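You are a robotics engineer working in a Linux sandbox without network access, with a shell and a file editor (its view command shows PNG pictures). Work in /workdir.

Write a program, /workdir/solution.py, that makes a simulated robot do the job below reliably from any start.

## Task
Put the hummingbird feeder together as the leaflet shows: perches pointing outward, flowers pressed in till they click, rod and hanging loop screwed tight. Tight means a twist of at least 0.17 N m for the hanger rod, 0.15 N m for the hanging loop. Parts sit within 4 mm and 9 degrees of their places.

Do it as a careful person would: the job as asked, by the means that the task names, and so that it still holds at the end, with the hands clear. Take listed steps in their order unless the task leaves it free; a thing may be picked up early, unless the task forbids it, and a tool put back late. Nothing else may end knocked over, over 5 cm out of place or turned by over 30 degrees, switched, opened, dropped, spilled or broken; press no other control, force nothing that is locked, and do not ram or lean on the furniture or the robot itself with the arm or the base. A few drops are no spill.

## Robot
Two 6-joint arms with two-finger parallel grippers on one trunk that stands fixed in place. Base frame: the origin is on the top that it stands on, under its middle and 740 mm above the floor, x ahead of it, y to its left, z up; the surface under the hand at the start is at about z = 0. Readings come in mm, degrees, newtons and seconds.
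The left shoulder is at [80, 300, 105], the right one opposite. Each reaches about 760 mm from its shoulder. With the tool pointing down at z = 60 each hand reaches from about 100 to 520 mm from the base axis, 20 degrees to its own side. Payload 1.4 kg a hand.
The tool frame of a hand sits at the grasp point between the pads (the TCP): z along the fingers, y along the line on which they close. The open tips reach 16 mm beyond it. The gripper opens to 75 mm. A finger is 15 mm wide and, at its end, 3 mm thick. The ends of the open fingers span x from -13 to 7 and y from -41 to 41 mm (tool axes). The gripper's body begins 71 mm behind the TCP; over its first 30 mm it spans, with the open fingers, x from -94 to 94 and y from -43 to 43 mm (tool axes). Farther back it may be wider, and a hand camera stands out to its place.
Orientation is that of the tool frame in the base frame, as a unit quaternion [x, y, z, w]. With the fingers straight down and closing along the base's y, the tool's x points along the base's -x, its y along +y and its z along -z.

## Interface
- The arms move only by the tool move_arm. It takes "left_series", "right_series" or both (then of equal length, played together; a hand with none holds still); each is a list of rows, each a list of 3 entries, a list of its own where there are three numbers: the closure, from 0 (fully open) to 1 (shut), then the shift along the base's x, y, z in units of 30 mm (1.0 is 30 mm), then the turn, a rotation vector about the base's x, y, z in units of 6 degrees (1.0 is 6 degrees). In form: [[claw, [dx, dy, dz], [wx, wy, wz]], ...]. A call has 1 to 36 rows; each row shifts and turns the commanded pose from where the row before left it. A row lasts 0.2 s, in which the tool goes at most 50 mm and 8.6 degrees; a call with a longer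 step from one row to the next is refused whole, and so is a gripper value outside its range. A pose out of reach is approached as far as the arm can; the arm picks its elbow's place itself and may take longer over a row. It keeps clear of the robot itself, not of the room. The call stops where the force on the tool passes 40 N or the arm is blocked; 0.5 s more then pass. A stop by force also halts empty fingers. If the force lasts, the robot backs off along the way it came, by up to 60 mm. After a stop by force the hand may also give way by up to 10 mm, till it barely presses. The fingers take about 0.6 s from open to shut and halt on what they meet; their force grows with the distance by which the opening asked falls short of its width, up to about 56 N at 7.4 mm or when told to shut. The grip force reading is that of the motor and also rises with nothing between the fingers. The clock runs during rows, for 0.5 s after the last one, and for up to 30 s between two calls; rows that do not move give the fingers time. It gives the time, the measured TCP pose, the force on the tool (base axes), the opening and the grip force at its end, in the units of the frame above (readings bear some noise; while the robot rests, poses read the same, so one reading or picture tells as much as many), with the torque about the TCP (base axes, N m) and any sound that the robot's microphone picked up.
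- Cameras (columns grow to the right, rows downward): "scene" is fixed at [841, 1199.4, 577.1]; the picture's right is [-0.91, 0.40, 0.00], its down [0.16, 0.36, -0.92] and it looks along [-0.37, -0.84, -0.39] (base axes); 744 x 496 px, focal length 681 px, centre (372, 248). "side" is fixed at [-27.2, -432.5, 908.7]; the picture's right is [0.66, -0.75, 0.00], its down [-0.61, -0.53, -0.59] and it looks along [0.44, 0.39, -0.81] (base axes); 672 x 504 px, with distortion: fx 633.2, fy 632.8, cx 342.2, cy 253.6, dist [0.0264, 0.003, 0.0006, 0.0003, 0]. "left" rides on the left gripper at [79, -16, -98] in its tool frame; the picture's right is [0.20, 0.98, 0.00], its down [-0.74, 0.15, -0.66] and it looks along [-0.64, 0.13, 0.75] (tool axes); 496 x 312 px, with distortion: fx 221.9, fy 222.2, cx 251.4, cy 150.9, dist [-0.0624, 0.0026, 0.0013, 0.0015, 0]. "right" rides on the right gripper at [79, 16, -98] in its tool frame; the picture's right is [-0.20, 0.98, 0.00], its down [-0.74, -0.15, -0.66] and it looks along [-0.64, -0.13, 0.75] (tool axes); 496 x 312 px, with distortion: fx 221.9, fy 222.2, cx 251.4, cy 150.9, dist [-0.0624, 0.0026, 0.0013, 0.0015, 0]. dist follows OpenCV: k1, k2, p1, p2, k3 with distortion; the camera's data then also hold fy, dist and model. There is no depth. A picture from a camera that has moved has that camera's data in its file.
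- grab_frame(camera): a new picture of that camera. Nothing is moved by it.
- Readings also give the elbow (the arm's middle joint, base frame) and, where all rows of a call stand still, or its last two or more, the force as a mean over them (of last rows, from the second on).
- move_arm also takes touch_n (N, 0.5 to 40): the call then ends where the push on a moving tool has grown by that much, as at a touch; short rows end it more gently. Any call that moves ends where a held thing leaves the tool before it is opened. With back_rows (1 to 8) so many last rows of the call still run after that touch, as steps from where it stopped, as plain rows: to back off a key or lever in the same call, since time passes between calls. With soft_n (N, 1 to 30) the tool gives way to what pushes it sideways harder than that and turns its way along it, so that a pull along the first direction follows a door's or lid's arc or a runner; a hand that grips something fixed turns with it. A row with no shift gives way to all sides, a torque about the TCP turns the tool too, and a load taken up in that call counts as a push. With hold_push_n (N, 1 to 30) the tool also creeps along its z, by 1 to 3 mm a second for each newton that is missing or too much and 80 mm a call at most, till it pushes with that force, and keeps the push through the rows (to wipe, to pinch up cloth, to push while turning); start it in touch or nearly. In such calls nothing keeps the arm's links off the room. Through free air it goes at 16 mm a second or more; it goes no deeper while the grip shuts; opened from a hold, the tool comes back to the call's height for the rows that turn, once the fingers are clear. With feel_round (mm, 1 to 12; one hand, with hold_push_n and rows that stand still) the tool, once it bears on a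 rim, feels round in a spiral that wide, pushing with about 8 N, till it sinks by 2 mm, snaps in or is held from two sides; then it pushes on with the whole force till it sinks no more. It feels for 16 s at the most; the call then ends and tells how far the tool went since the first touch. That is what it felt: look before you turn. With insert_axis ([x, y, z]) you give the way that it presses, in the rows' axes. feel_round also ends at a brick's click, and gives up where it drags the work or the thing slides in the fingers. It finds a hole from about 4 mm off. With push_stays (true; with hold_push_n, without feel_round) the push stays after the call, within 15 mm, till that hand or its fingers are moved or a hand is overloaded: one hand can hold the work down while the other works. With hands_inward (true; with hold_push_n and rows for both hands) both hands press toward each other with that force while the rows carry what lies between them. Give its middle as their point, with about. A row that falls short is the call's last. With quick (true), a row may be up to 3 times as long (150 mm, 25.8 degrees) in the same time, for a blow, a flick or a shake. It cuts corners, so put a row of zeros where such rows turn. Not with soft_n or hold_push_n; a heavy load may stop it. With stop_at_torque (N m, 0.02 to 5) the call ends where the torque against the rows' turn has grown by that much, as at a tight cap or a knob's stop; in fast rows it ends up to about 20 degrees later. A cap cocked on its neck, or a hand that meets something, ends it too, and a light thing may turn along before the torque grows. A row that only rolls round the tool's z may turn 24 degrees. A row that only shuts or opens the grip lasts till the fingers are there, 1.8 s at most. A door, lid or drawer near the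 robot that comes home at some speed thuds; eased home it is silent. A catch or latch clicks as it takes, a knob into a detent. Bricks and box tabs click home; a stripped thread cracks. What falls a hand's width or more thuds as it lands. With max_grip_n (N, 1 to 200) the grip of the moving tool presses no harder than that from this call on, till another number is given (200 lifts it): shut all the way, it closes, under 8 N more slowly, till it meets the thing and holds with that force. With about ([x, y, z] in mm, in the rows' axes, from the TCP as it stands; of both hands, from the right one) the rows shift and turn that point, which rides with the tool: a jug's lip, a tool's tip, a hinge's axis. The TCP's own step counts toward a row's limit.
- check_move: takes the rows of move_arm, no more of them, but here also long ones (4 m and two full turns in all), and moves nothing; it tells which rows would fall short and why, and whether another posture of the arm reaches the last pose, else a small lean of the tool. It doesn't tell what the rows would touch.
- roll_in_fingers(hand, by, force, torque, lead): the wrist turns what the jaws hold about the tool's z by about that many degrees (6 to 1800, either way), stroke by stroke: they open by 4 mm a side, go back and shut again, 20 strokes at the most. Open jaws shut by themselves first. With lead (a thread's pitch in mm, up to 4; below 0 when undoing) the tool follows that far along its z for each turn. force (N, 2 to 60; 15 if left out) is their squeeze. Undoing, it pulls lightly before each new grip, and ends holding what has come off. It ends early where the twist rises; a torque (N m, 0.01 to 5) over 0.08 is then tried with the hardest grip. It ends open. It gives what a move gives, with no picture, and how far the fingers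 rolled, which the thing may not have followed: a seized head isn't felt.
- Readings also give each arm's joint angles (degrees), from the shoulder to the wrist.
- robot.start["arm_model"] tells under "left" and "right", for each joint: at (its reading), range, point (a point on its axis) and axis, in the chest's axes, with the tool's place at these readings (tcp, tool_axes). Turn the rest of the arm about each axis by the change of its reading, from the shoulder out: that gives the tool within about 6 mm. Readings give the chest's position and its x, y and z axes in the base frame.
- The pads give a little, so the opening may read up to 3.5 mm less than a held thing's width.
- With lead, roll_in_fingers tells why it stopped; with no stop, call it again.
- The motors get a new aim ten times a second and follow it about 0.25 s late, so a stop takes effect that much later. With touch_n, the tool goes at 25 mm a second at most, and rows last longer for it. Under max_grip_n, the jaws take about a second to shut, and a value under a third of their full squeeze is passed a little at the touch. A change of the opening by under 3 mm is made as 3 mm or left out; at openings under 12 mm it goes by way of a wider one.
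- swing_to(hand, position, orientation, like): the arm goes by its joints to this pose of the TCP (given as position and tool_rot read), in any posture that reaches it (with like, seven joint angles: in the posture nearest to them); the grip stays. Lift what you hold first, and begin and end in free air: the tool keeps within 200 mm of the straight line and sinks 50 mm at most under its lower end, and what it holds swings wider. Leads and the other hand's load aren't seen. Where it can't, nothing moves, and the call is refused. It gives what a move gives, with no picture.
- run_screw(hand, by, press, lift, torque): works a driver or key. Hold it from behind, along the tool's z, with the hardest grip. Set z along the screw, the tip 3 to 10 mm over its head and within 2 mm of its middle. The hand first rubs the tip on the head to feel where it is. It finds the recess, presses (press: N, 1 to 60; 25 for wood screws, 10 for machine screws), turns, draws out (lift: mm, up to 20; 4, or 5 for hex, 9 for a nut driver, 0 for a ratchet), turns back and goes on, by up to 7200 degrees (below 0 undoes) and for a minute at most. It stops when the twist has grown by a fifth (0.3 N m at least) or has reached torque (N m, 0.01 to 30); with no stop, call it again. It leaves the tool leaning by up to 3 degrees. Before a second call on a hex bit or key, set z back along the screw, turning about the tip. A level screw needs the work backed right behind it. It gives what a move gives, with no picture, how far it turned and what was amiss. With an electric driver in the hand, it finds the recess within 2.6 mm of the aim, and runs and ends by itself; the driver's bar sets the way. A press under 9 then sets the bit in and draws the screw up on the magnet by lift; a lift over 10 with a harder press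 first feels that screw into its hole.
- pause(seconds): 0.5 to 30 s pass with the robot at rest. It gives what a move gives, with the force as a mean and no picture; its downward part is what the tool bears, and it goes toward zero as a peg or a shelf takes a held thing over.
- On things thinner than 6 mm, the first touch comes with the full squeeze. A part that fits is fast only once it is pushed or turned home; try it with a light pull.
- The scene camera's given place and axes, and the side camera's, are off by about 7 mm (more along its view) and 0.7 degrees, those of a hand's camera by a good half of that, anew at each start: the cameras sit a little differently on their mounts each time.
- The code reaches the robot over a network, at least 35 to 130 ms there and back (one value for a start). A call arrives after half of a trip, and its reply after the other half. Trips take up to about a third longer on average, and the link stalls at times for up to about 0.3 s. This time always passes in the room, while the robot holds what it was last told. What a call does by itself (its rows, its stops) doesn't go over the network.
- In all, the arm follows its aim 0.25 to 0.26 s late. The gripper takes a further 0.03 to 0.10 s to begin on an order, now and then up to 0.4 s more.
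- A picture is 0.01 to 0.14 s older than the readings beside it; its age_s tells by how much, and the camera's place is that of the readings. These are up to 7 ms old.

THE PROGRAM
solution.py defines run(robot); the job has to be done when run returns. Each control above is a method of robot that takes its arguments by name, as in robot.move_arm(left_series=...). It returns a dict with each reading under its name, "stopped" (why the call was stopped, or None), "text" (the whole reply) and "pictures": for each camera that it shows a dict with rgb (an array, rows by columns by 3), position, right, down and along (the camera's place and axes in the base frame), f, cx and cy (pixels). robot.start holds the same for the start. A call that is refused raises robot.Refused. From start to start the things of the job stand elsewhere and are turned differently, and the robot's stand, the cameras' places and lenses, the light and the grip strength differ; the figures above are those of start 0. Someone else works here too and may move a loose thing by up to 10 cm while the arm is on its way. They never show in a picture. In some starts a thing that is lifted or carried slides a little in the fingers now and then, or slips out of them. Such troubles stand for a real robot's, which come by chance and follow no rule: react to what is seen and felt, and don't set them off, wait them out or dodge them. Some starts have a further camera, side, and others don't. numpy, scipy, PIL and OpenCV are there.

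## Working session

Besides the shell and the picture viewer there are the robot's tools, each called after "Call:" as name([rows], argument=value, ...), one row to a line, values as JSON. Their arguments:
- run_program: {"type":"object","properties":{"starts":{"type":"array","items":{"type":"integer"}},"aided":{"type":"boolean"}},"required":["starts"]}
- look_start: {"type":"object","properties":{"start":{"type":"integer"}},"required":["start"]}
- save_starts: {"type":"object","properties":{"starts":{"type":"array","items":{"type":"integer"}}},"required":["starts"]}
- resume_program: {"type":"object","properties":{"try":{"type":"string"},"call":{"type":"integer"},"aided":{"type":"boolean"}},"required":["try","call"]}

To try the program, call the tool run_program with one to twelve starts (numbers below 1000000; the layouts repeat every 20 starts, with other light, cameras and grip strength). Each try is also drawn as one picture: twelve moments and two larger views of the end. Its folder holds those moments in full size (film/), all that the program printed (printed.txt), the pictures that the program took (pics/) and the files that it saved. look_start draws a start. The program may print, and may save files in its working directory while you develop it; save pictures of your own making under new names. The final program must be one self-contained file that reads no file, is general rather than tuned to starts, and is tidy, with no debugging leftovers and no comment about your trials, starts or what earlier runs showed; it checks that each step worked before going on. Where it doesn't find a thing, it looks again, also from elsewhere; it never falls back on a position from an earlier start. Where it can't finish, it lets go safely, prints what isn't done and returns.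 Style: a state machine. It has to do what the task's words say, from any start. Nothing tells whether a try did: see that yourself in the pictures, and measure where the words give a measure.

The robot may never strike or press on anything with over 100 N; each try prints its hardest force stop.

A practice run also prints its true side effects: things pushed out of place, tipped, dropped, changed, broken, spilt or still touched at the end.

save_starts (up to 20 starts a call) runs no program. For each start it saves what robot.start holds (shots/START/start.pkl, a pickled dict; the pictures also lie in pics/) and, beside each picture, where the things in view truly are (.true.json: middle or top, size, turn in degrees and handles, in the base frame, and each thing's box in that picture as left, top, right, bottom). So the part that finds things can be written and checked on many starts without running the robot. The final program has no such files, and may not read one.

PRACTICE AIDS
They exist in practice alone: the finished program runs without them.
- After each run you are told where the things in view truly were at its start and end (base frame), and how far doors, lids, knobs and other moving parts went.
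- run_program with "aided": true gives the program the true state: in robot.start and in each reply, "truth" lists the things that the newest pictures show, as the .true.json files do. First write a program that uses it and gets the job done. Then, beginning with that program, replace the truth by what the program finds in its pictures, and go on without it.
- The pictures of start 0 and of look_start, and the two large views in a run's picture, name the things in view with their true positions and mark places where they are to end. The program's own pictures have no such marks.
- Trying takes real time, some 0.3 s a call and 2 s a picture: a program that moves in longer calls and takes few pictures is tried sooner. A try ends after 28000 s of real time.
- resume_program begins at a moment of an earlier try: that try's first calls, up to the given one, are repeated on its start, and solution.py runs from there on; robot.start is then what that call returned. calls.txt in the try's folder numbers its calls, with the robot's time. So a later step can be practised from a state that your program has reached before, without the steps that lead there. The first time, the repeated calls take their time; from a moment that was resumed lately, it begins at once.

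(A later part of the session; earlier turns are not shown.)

Call:
run_program(starts=[0,4,6,10,15,35], aided=true)

```text
start 0: the program ran to its end; ended at 268 s after 186 calls; force stops 2, the hardest at 46 N; side effects: none; picture: runs/008_start0/film.png
truly, at the start (base frame, mm): feeder basin middle [428.0, 37.0, 34.0], turned -9.0 degrees; feeder cover middle [224.0, -247.0, 10.0], turned -66.0 degrees; bird perch middle [593.0, 464.0, 6.0], turned 56.0 degrees; bird perch middle [498.0, 214.0, 6.0], turned 81.0 degrees; bird perch middle [168.0, 180.0, 6.0], turned 112.0 degrees; bird perch middle [178.0, 259.0, 6.0], turned 154.0 degrees; ant moat middle [504.0, -377.0, 16.0], turned 89.0 degrees; feeding flower middle [265.0, 126.0, 11.0], turned -150.0 degrees; feeding flower middle [234.0, 53.0, 11.0], turned -84.0 degrees; feeding flower middle [502.0, 318.0, 11.0], turned -155.0 degrees; feeding flower middle [275.0, 313.0, 11.0], turned -56.0 degrees; hanger rod middle [470.0, -210.0, 66.0], turned -90.0 degrees; hanging loop middle [510.0, -124.0, 8.0], turned 135.0 degrees; leaflet middle [672.0, 12.0, 133.0], turned -92.0 degrees
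truly, at the end (base frame, mm): feeder basin middle [428.0, 37.0, 34.0], turned -9.0 degrees; feeder cover middle [224.0, -247.0, 10.0], turned -66.0 degrees; bird perch middle [593.0, 464.0, 6.0], turned 56.0 degrees; bird perch middle [498.0, 214.0, 6.0], turned 81.0 degrees; bird perch middle [168.0, 180.0, 6.0], turned 112.0 degrees; bird perch middle [178.0, 259.0, 6.0], turned 154.0 degrees; ant moat middle [504.0, -377.0, 16.0], turned 89.0 degrees; feeding flower middle [265.0, 126.0, 11.0], turned -150.0 degrees; feeding flower middle [234.0, 53.0, 11.0], turned -84.0 degrees; feeding flower middle [502.0, 318.0, 11.0], turned -155.0 degrees; feeding flower middle [275.0, 313.0, 11.0], turned -56.0 degrees; hanger rod middle [470.0, -210.0, 66.0], turned -90.0 degrees; hanging loop middle [510.0, -124.0, 8.0], turned 135.0 degrees
 '1, the hardest at 43 N'}
SWING None {'stops so far': '1, the hardest at 43 N'}
EXTRA right {'stops so far': '1, the hardest at 43 N'}
EXTRA right {'stops so far': '1, the hardest at 43 N'}
EXTRA right {'stops so far': '1, the hardest at 43 N'}
EXTRA right {'stops so far': '1, the hardest at 43 N'}
EXTRA right {'stops so far': '1, the hardest at 43 N'}
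EXTRA right {'stops so far': '1, the hardest at 43 N'}
EXTRA right {'stops so far': '1, the hardest at 43 N'}
EXTRA right {'stops so far': '1, the hardest at 43 N'}
EXTRA right {'stops so far': '1, the hardest at 43 N'}
EXTRA right {'stops so far': '1, the hardest at 43 N'}
EXTRA right {'stops so far': '1, the hardest at 43 N'}
EXTRA right {'stops so far': '1, the hardest at 43 N'}
SWING None {'stops so far': '1, the hardest at 43 N'}
EXTRA right {'stops so far': '1, the hardest at 43 N'}
EXTRA right {'stops so far': '1, the hardest at 43 N'}
EXTRA right {'stops so far': '1, the hardest at 43 N'}
EXTRA right {'stops so far': '1, the hardest at 43 N'}
EXTRA right {'stops so far': '1, the hardest at 43 N'}
EXTRA right {'stops so far': '1, the hardest at 43 N'}
EXTRA right {'stops so far': '1, the hardest at 43 N'}
EXTRA right {'stops so far': '1, the hardest at 43 N'}
EXTRA right {'stops so far': '1, the hardest at 43 N'}
STOP stopped in row 2 (right hand): the force on the tool passed its limit at 46 N (the readings are from after the stop); the commanded pose is now the measured one
EXTRA right {'stops so far': '2, the hardest at 46 N', 'stopped in row 2 (right hand)': 'the force on the tool passed its limit at 46 N (the readings are from after the stop); the commanded pose is now the measured one'}
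EXTRA right {'stops so far': '2, the hardest at 46 N'}
SWING None {'stops so far': '2, the hardest at 46 N'}
EXTRA right {'stops so far': '2, the hardest at 46 N'}
EXTRA right {'stops so far': '2, the hardest at 46 N'}
EXTRA right {'stops so far': '2, the hardest at 46 N'}
EXTRA right {'stops so far': '2, the hardest at 46 N'}
EXTRA right {'stops so far': '2, the hardest at 46 N'}
EXTRA right {'stops so far': '2, the hardest at 46 N'}
EXTRA right {'stops so far': '2, the hardest at 46 N'}
EXTRA right {'stops so far': '2, the hardest at 46 N'}
EXTRA right {'stops so far': '2, the hardest at 46 N'}
EXTRA right {'stops so far': '2, the hardest at 46 N'}
EXTRA right {'stops so far': '2, the hardest at 46 N'}
EXTRA right {'stops so far': '2, the hardest at 46 N'}
SWING None {'stops so far': '2, the hardest at 46 N'}

start 4: the program ran to its end; ended at 260 s after 188 calls; force stops 0; side effects: none; picture: runs/008_start4/film.png
truly, at the start (base frame, mm): feeder basin middle [324.0, -87.0, 34.0], turned 7.0 degrees; feeder cover middle [202.0, -304.0, 10.0], turned 90.0 degrees; bird perch middle [503.0, 67.0, 6.0], turned -151.0 degrees; bird perch middle [264.0, 358.0, 6.0], turned 180.0 degrees; bird perch middle [490.0, -7.0, 6.0], turned 98.0 degrees; bird perch middle [299.0, 132.0, 6.0], turned -35.0 degrees; ant moat middle [505.0, -196.0, 10.0], turned -24.0 degrees; feeding flower middle [525.0, 198.0, 11.0], turned 73.0 degrees; feeding flower middle [482.0, 150.0, 10.0], turned 69.0 degrees; feeding flower middle [503.0, 277.0, 11.0], turned 158.0 degrees; feeding flower middle [503.0, -122.0, 11.0], turned 173.0 degrees; hanger rod middle [470.0, -310.0, 66.0], turned -90.0 degrees; hanging loop middle [535.0, -457.0, 8.0], turned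 -141.0 degrees; leaflet middle [655.0, -160.0, 133.0], turned -91.0 degrees
truly, at the end (base frame, mm): feeder basin middle [324.0, -87.0, 34.0], turned 7.0 degrees; feeder cover middle [202.0, -304.0, 10.0], turned 90.0 degrees; bird perch middle [264.0, 358.0, 6.0], turned 180.0 degrees; bird perch middle [490.0, -7.0, 6.0], turned 98.0 degrees; bird perch middle [299.0, 132.0, 6.0], turned -35.0 degrees; ant moat middle [505.0, -196.0, 10.0], turned -24.0 degrees; feeding flower middle [525.0, 198.0, 11.0], turned 73.0 degrees; feeding flower middle [482.0, 150.0, 10.0], turned 69.0 degrees; feeding flower middle [503.0, 277.0, 11.0], turned 158.0 degrees; feeding flower middle [503.0, -122.0, 11.0], turned 173.0 degrees; hanger rod middle [470.0, -310.0, 66.0], turned -90.0 degrees; hanging loop middle [535.0, -457.0, 8.0], turned -141.0 degrees

start 6: the program ran to its end; ended at 275 s after 186 calls; force stops 1, the hardest at 42 N; side effects: none; picture: runs/008_start6/film.png
truly, at the start (base frame, mm): feeder basin middle [300.0, -100.0, 34.0], turned -179.0 degrees; feeder cover middle [298.0, -327.0, 10.0], turned 166.0 degrees; bird perch middle [161.0, 143.0, 6.0], turned -176.0 degrees; bird perch middle [290.0, 375.0, 6.0], turned 138.0 degrees; bird perch middle [488.0, 157.0, 6.0], turned 40.0 degrees; bird perch middle [286.0, 261.0, 6.0], turned 100.0 degrees; ant moat middle [502.0, -250.0, 10.0], turned 60.0 degrees; feeding flower middle [485.0, 4.0, 11.0], turned 46.0 degrees; feeding flower middle [401.0, 48.0, 11.0], turned -66.0 degrees; feeding flower middle [497.0, 304.0, 11.0], turned -63.0 degrees; feeding flower middle [310.0, 87.0, 11.0], turned -53.0 degrees; hanger rod middle [470.0, -310.0, 66.0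], turned -90.0 degrees; hanging loop middle [546.0, -397.0, 8.0], turned -120.0 degrees; leaflet middle [658.0, 2.0, 133.0], turned -89.0 degrees
truly, at the end (base frame, mm): feeder basin middle [300.0, -100.0, 34.0], turned -179.0 degrees; feeder cover middle [298.0, -327.0, 10.0], turned 166.0 degrees; bird perch middle [161.0, 143.0, 6.0], turned -176.0 degrees; bird perch middle [290.0, 375.0, 6.0], turned 138.0 degrees; bird perch middle [488.0, 157.0, 6.0], turned 40.0 degrees; ant moat middle [502.0, -250.0, 10.0], turned 60.0 degrees; feeding flower middle [485.0, 4.0, 11.0], turned 46.0 degrees; feeding flower middle [401.0, 48.0, 11.0], turned -66.0 degrees; feeding flower middle [497.0, 304.0, 11.0], turned -63.0 degrees; feeding flower middle [310.0, 87.0, 11.0], turned -53.0 degrees; hanger rod middle [470.0, -310.0, 66.0], turned -90.0 degrees; hanging loop middle [546.0, -397.0, 8.0], turned -120.0 degrees
STOP stopped in row 3 (right hand): the force on the tool passed its limit at 42 N (the readings are from after the stop); the commanded pose is now the measured one
EXTRA right {'stops so far': '1, the hardest at 42 N', 'stopped in row 3 (right hand)': 'the force on the tool passed its limit at 42 N (the readings are from after the stop); the commanded pose is now the measured one'}
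EXTRA right {'stops so far': '1, the hardest at 42 N'}
SWING None {'stops so far': '1, the hardest at 42 N'}
EXTRA right {'stops so far': '1, the hardest at 42 N'}
EXTRA right {'stops so far': '1, the hardest at 42 N'}
EXTRA right {'stops so far': '1, the hardest at 42 N'}
EXTRA right {'stops so far': '1, the hardest at 42 N'}
EXTRA right {'stops so far': '1, the hardest at 42 N'}
EXTRA right {'stops so far': '1, the hardest at 42 N'}
EXTRA right {'stops so far': '1, the hardest at 42 N'}
EXTRA right {'stops so far': '1, the hardest at 42 N'}
EXTRA right {'stops so far': '1, the hardest at 42 N'}
EXTRA right {'stops so far': '1, the hardest at 42 N'}
EXTRA right {'stops so far': '1, the hardest at 42 N'}
EXTRA right {'stops so far': '1, the hardest at 42 N'}
SWING None {'stops so far': '1, the hardest at 42 N'}

start 10: the program ran to its end; ended at 255 s after 184 calls; force stops 2, the hardest at 47 N; side effects: none; picture: runs/008_start10/film.png
truly, at the start (base frame, mm): feeder basin middle [400.0, 0.0, 34.0], turned -90.0 degrees; feeder cover middle [266.0, -252.0, 10.0], turned -28.0 degrees; bird perch middle [424.0, 482.0, 6.0], turned -80.0 degrees; bird perch middle [298.0, 140.0, 6.0], turned -153.0 degrees; bird perch middle [148.0, 24.0, 6.0], turned 132.0 degrees; bird perch middle [235.0, -107.0, 6.0], turned 165.0 degrees; ant moat middle [540.0, -313.0, 10.0], turned -147.0 degrees; feeding flower middle [435.0, 421.0, 10.0], turned 77.0 degrees; feeding flower middle [477.0, 146.0, 11.0], turned 59.0 degrees; feeding flower middle [500.0, 214.0, 11.0], turned 106.0 degrees; feeding flower middle [527.0, 53.0, 11.0], turned 16.0 degrees; hanger rod middle [470.0, -210.0, 66.0], turned -90.0 degrees; hanging loop middle [421.0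, -408.0, 8.0], turned 174.0 degrees; leaflet middle [672.0, -31.0, 133.0], turned -90.0 degrees
truly, at the end (base frame, mm): feeder basin middle [400.0, 0.0, 34.0], turned -90.0 degrees; feeder cover middle [266.0, -252.0, 10.0], turned -28.0 degrees; bird perch middle [424.0, 482.0, 6.0], turned -80.0 degrees; bird perch middle [298.0, 140.0, 6.0], turned -153.0 degrees; bird perch middle [148.0, 24.0, 6.0], turned 132.0 degrees; bird perch middle [235.0, -107.0, 6.0], turned 165.0 degrees; ant moat middle [540.0, -313.0, 10.0], turned -147.0 degrees; feeding flower middle [435.0, 421.0, 10.0], turned 77.0 degrees; feeding flower middle [477.0, 146.0, 11.0], turned 59.0 degrees; feeding flower middle [500.0, 214.0, 11.0], turned 106.0 degrees; feeding flower middle [527.0, 53.0, 11.0], turned 16.0 degrees; hanger rod middle [470.0, -210.0, 66.0], turned -90.0 degrees; hanging loop middle [421.0, -408.0, 8.0], turned 174.0 degrees
 '1, the hardest at 47 N'}
SWING None {'stops so far': '1, the hardest at 47 N'}
EXTRA right {'stops so far': '1, the hardest at 47 N'}
EXTRA right {'stops so far': '1, the hardest at 47 N'}
EXTRA right {'stops so far': '1, the hardest at 47 N'}
EXTRA right {'stops so far': '1, the hardest at 47 N'}
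EXTRA right {'stops so far': '1, the hardest at 47 N'}
EXTRA right {'stops so far': '1, the hardest at 47 N'}
EXTRA right {'stops so far': '1, the hardest at 47 N'}
EXTRA right {'stops so far': '1, the hardest at 47 N'}
EXTRA right {'stops so far': '1, the hardest at 47 N'}
EXTRA right {'stops so far': '1, the hardest at 47 N'}
EXTRA right {'stops so far': '1, the hardest at 47 N'}
EXTRA right {'stops so far': '1, the hardest at 47 N'}
SWING None {'stops so far': '1, the hardest at 47 N'}
EXTRA right {'stops so far': '1, the hardest at 47 N'}
EXTRA right {'stops so far': '1, the hardest at 47 N'}
EXTRA right {'stops so far': '1, the hardest at 47 N'}
EXTRA right {'stops so far': '1, the hardest at 47 N'}
EXTRA right {'stops so far': '1, the hardest at 47 N'}
EXTRA right {'stops so far': '1, the hardest at 47 N'}
EXTRA right {'stops so far': '1, the hardest at 47 N'}
EXTRA right {'stops so far': '1, the hardest at 47 N'}
EXTRA right {'stops so far': '1, the hardest at 47 N'}
STOP stopped in row 3 (right hand): the force on the tool passed its limit at 46 N (the readings are from after the stop); the commanded pose is now the measured one
EXTRA right {'stops so far': '2, the hardest at 47 N', 'stopped in row 3 (right hand)': 'the force on the tool passed its limit at 46 N (the readings are from after the stop); the commanded pose is now the measured one'}
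EXTRA right {'stops so far': '2, the hardest at 47 N'}
SWING None {'stops so far': '2, the hardest at 47 N'}
EXTRA right {'stops so far': '2, the hardest at 47 N'}
EXTRA right {'stops so far': '2, the hardest at 47 N'}
EXTRA right {'stops so far': '2, the hardest at 47 N'}
EXTRA right {'stops so far': '2, the hardest at 47 N'}
EXTRA right {'stops so far': '2, the hardest at 47 N'}
EXTRA right {'stops so far': '2, the hardest at 47 N'}
EXTRA right {'stops so far': '2, the hardest at 47 N'}
EXTRA right {'stops so far': '2, the hardest at 47 N'}
EXTRA right {'stops so far': '2, the hardest at 47 N'}
EXTRA right {'stops so far': '2, the hardest at 47 N'}
EXTRA right {'stops so far': '2, the hardest at 47 N'}
EXTRA right {'stops so far': '2, the hardest at 47 N'}
SWING None {'stops so far': '2, the hardest at 47 N'}

start 15: the program ran to its end; ended at 276 s after 186 calls; force stops 1, the hardest at 45 N; side effects: none; picture: runs/008_start15/film.png
truly, at the start (base frame, mm): feeder basin middle [369.0, -38.0, 34.0], turned -84.0 degrees; feeder cover middle [220.0, -280.0, 10.0], turned -99.0 degrees; bird perch middle [475.0, 265.0, 6.0], turned 86.0 degrees; bird perch middle [289.0, 104.0, 6.0], turned -6.0 degrees; bird perch middle [129.0, 188.0, 6.0], turned -42.0 degrees; bird perch middle [203.0, 347.0, 6.0], turned 71.0 degrees; ant moat middle [209.0, -116.0, 10.0], turned -155.0 degrees; feeding flower middle [255.0, 404.0, 11.0], turned 63.0 degrees; feeding flower middle [204.0, 169.0, 11.0], turned 7.0 degrees; feeding flower middle [189.0, -36.0, 11.0], turned -101.0 degrees; feeding flower middle [383.0, 101.0, 11.0], turned 88.0 degrees; hanger rod middle [420.0, -260.0, 66.0], turned -90.0 degrees; hanging loop middle [472.0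, -438.0, 8.0], turned 128.0 degrees; leaflet middle [590.0, -29.0, 133.0], turned -91.0 degrees
truly, at the end (base frame, mm): feeder basin middle [369.0, -38.0, 34.0], turned -84.0 degrees; feeder cover middle [220.0, -280.0, 10.0], turned -99.0 degrees; bird perch middle [475.0, 265.0, 6.0], turned 86.0 degrees; bird perch middle [289.0, 104.0, 6.0], turned -6.0 degrees; bird perch middle [129.0, 188.0, 6.0], turned -42.0 degrees; bird perch middle [203.0, 347.0, 6.0], turned 71.0 degrees; ant moat middle [209.0, -116.0, 10.0], turned -155.0 degrees; feeding flower middle [255.0, 404.0, 11.0], turned 63.0 degrees; feeding flower middle [204.0, 169.0, 11.0], turned 7.0 degrees; feeding flower middle [189.0, -36.0, 11.0], turned -101.0 degrees; feeding flower middle [383.0, 101.0, 11.0], turned 88.0 degrees; hanger rod middle [420.0, -260.0, 66.0], turned -90.0 degrees; hanging loop middle [472.0, -438.0, 8.0], turned 128.0 degrees
STOP stopped in row 3 (right hand): the force on the tool passed its limit at 45 N (the readings are from after the stop); the commanded pose is now the measured one
EXTRA right {'stops so far': '1, the hardest at 45 N', 'stopped in row 3 (right hand)': 'the force on the tool passed its limit at 45 N (the readings are from after the stop); the commanded pose is now the measured one'}
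EXTRA right {'stops so far': '1, the hardest at 45 N'}
SWING None {'stops so far': '1, the hardest at 45 N'}
EXTRA right {'stops so far': '1, the hardest at 45 N'}
EXTRA right {'stops so far': '1, the hardest at 45 N'}
EXTRA right {'stops so far': '1, the hardest at 45 N'}
EXTRA right {'stops so far': '1, the hardest at 45 N'}
EXTRA right {'stops so far': '1, the hardest at 45 N'}
EXTRA right {'stops so far': '1, the hardest at 45 N'}
EXTRA right {'stops so far': '1, the hardest at 45 N'}
EXTRA right {'stops so far': '1, the hardest at 45 N'}
EXTRA right {'stops so far': '1, the hardest at 45 N'}
EXTRA right {'stops so far': '1, the hardest at 45 N'}
EXTRA right {'stops so far': '1, the hardest at 45 N'}
EXTRA right {'stops so far': '1, the hardest at 45 N'}
SWING None {'stops so far': '1, the hardest at 45 N'}

start 35: the program ran to its end; ended at 262 s after 186 calls; force stops 1, the hardest at 45 N; side effects: none; picture: runs/008_start35/film.png
truly, at the start (base frame, mm): feeder basin middle [369.0, -38.0, 34.0], turned -84.0 degrees; feeder cover middle [220.0, -280.0, 10.0], turned -99.0 degrees; bird perch middle [475.0, 265.0, 6.0], turned 86.0 degrees; bird perch middle [289.0, 104.0, 6.0], turned -6.0 degrees; bird perch middle [129.0, 188.0, 6.0], turned -42.0 degrees; bird perch middle [203.0, 347.0, 6.0], turned 71.0 degrees; ant moat middle [209.0, -116.0, 10.0], turned -155.0 degrees; feeding flower middle [255.0, 404.0, 11.0], turned 63.0 degrees; feeding flower middle [204.0, 169.0, 11.0], turned 7.0 degrees; feeding flower middle [189.0, -36.0, 11.0], turned -101.0 degrees; feeding flower middle [383.0, 101.0, 11.0], turned 88.0 degrees; hanger rod middle [420.0, -260.0, 66.0], turned -90.0 degrees; hanging loop middle [472.0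, -438.0, 8.0], turned 128.0 degrees; leaflet middle [590.0, -29.0, 133.0], turned -91.0 degrees
truly, at the end (base frame, mm): feeder basin middle [369.0, -38.0, 34.0], turned -84.0 degrees; feeder cover middle [220.0, -280.0, 10.0], turned -99.0 degrees; bird perch middle [475.0, 265.0, 6.0], turned 86.0 degrees; bird perch middle [289.0, 104.0, 6.0], turned -6.0 degrees; bird perch middle [129.0, 188.0, 6.0], turned -42.0 degrees; bird perch middle [203.0, 347.0, 6.0], turned 71.0 degrees; ant moat middle [209.0, -116.0, 10.0], turned -155.0 degrees; feeding flower middle [255.0, 404.0, 11.0], turned 63.0 degrees; feeding flower middle [204.0, 169.0, 11.0], turned 7.0 degrees; feeding flower middle [189.0, -36.0, 11.0], turned -101.0 degrees; feeding flower middle [383.0, 101.0, 11.0], turned 88.0 degrees; hanger rod middle [420.0, -260.0, 66.0], turned -90.0 degrees; hanging loop middle [472.0, -438.0, 8.0], turned 128.0 degrees
STOP stopped in row 3 (right hand): the force on the tool passed its limit at 45 N (the readings are from after the stop); the commanded pose is now the measured one
EXTRA right {'stops so far': '1, the hardest at 45 N', 'stopped in row 3 (right hand)': 'the force on the tool passed its limit at 45 N (the readings are from after the stop); the commanded pose is now the measured one'}
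EXTRA right {'stops so far': '1, the hardest at 45 N'}
SWING None {'stops so far': '1, the hardest at 45 N'}
EXTRA right {'stops so far': '1, the hardest at 45 N'}
EXTRA right {'stops so far': '1, the hardest at 45 N'}
EXTRA right {'stops so far': '1, the hardest at 45 N'}
EXTRA right {'stops so far': '1, the hardest at 45 N'}
EXTRA right {'stops so far': '1, the hardest at 45 N'}
EXTRA right {'stops so far': '1, the hardest at 45 N'}
EXTRA right {'stops so far': '1, the hardest at 45 N'}
EXTRA right {'stops so far': '1, the hardest at 45 N'}
EXTRA right {'stops so far': '1, the hardest at 45 N'}
EXTRA right {'stops so far': '1, the hardest at 45 N'}
EXTRA right {'stops so far': '1, the hardest at 45 N'}
EXTRA right {'stops so far': '1, the hardest at 45 N'}
SWING None {'stops so far': '1, the hardest at 45 N'}
```

```bash
cd /workdir; ls; ls src tmp runs; cat src/kin0.py
```

```text
pics
runs
shots
solution.py
src
start0
tmp
runs:
002_start12
003_start0
004_start0
005_start0
006_start0
007_start0
008_start0
008_start10
008_start15
008_start35
008_start4
008_start6

src:
__pycache__
e0.py
e1.py
e2.py
e3.py
e4.py
kin0.py
p00_head.py
p10_mesh.py
p20_view.py

tmp:
a.png
b.png
c.png
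c1.py
c2.py
c3.py
crops.py
dev.py
mont.py
shapes.py
import numpy as np, cv2, time, os, pickle
from scipy.spatial.transform import Rotation as Rot
D=np.pi/180
BASE={'left':np.array([60.,300.,0]),'right':np.array([60.,-300.,0])}
LO=np.array([-148,-88,2,-88,-88,-118.])*D; HI=np.array([148,118,175,88,88,118.])*D
TCPW=np.array([44.,0,166.2])
def rx(a): c,s=np.cos(a),np.sin(a); return np.array([[1,0,0],[0,c,-s],[0,s,c]])
def ry(a): c,s=np.cos(a),np.sin(a); return np.array([[c,0,s],[0,1,0],[-s,0,c]])
def rz(a): c,s=np.cos(a),np.sin(a); return np.array([[c,-s,0],[s,c,0],[0,0,1]])
def pose(R,p):
    T=np.eye(4);T[:3,:3]=R;T[:3,3]=p;return T
def inv(T): return pose(T[:3,:3].T,-T[:3,:3].T@T[:3,3])
def rv(R): return Rot.from_matrix(R).as_rotvec()
def ex(w): return Rot.from_rotvec(w).as_matrix()
def unit(v): v=np.asarray(v,float); return v/np.linalg.norm(v)
def fk(h,q):
    a,b,c,d,e,f=q
    R0=rz(a)
    W=BASE[h]+R0@(np.array([20,0,105.])+ry(b)@[0,0,264.]+ry(b+c)@[-60,0,245.]+ry(b+c+d)@[0,0,74.])
    R=R0@ry(b+c+d)@rx(-e)@rz(f)
    return pose(R,W+R@TCPW)
L2=np.hypot(60,245);A2=np.arctan2(60,245)
def ik(h,T):
    R=T[:3,:3];W=T[:3,3]-R@TCPW-BASE[h]
    a=np.arctan2(W[1],W[0]);M=rz(-a)@R
    e=np.arcsin(M[1,2]);th=np.arctan2(M[0,2],M[2,2])%(2*np.pi);f=np.arctan2(M[1,0],M[1,1])
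    r=np.hypot(W[0],W[1])-20-74*np.sin(th);z=W[2]-105-74*np.cos(th)
    cc=(r*r+z*z-264**2-L2**2)/(2*264*L2)
    if abs(cc)>1: return None
    g=np.arccos(cc);b=np.arctan2(r,z)-np.arctan2(L2*np.sin(g),264+L2*np.cos(g));c=g+A2
    return np.array([a,b,c,th-b-c,e,f])
def margin(q): return -1e3 if q is None else min((q-LO).min(),(HI-q).min())/D
def readq(h,r):
    j=np.array(r[h+'_joint angles'])*D;s=-1 if h=='left' else 1
    return np.array([s*j[0],j[1],j[3],j[4],-s*(j[5]-90*D),s*j[6]])
def readT(h,r): return pose(Rot.from_quat(r[h+'_tool_rot']).as_matrix(),r[h+'_position'])
def camT(p):
    R=np.stack([p['right'],p['down'],p['along']],1);u,_,v=np.linalg.svd(R);return pose(u@v,p['position'])
DOWN=np.diag([-1.,1,-1])
class Arm:
    def __init__(s,robot,h):
        s.robot=robot;s.h=h;s.r=robot.start;s.cmd=readT(h,s.r);s.g=0.
        s.X=inv(s.cmd)@camT(robot.start['pictures'][h])
    def rows(s,Ts):
        out=[]
        for T in Ts:
            out.append([s.g,list((T[:3,3]-s.cmd[:3,3])/30),list(rv(T[:3,:3]@s.cmd[:3,:3].T)/(6*D))]);s.cmd=T
        return out
    def send(s,rows,**k):
        for i in range(0,len(rows),36):
            s.r=s.robot.move_arm(**{s.h+'_series':rows[i:i+36]},**k)
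            if s.r['stopped']: print('STOP',s.r['stopped']);break
        return s.r
    def goj(s,T,hold=1):
        q0=ik(s.h,s.cmd);q1=ik(s.h,T)
        n=1
        while True:
            Ts=[fk(s.h,q0+(q1-q0)*t) for t in np.linspace(0,1,n+1)]
            if all(np.linalg.norm(A[:3,3]-B[:3,3])<40 and np.linalg.norm(rv(A[:3,:3]@B[:3,:3].T))<8*D for A,B in zip(Ts,Ts[1:])):break
            n+=1
        return s.send(s.rows(Ts[1:]+[Ts[-1]]*hold))
    def gol(s,T,v=30,w=7,hold=1,**k):
        A=s.cmd;d=T[:3,3]-A[:3,3];r=rv(T[:3,:3]@A[:3,:3].T)
        n=int(max(1,np.ceil(np.linalg.norm(d)/v),np.ceil(np.linalg.norm(r)/D/w)))
        return s.send(s.rows([pose(ex(r*t)@A[:3,:3],A[:3,3]+d*t) for t in list(np.linspace(0,1,n+1)[1:])+[1]*hold]),**k)
    def grip(s,g,n=1,**k):
        s.g=g;return s.send(s.rows([s.cmd]*n),**k)
    def T(s): return readT(s.h,s.r)
LOG=[]
def snap(arm,cam=None,tag=''):
    cam=cam or arm.h
    r=arm.robot.grab_frame(camera=cam);p=r['pictures'][cam]
    LOG.append(dict(tag=tag,cam=cam,pic=p,r={k:v for k,v in arm.r.items() if k not in('pictures','text')},truth=r.get('truth'),cmd=arm.cmd.copy(),h=arm.h))
    return p
def dump(): pickle.dump(LOG,open('log.pkl','wb'))
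KNOWN=('stopped','text','pictures','truth','clock','chest position','chest axes')
def extra(r):
    return {k:v for k,v in r.items() if k not in KNOWN and not any(k.endswith(e) for e in ('_position','_tool_rot','_wrist_force','_mean force','_ft_torque','_grip_width','_grasp_force','_joint angles','_elbow',"tool's z of"))}
_send=Arm.send
def send(s,rows,**k):
    r=_send(s,rows,**k)
    if extra(r): print('EXTRA',s.h,extra(r))
    return r
Arm.send=send
def swing(s,T):
    s.r=s.robot.swing_to(hand=s.h,position=list(T[:3,3]),orientation=list(Rot.from_matrix(T[:3,:3]).as_quat()));s.cmd=T
    if extra(s.r) or s.r['stopped']: print('SWING',s.r['stopped'],extra(s.r))
Arm.swing=swing
np.set_printoptions(precision=2,suppress=True,linewidth=200)
```

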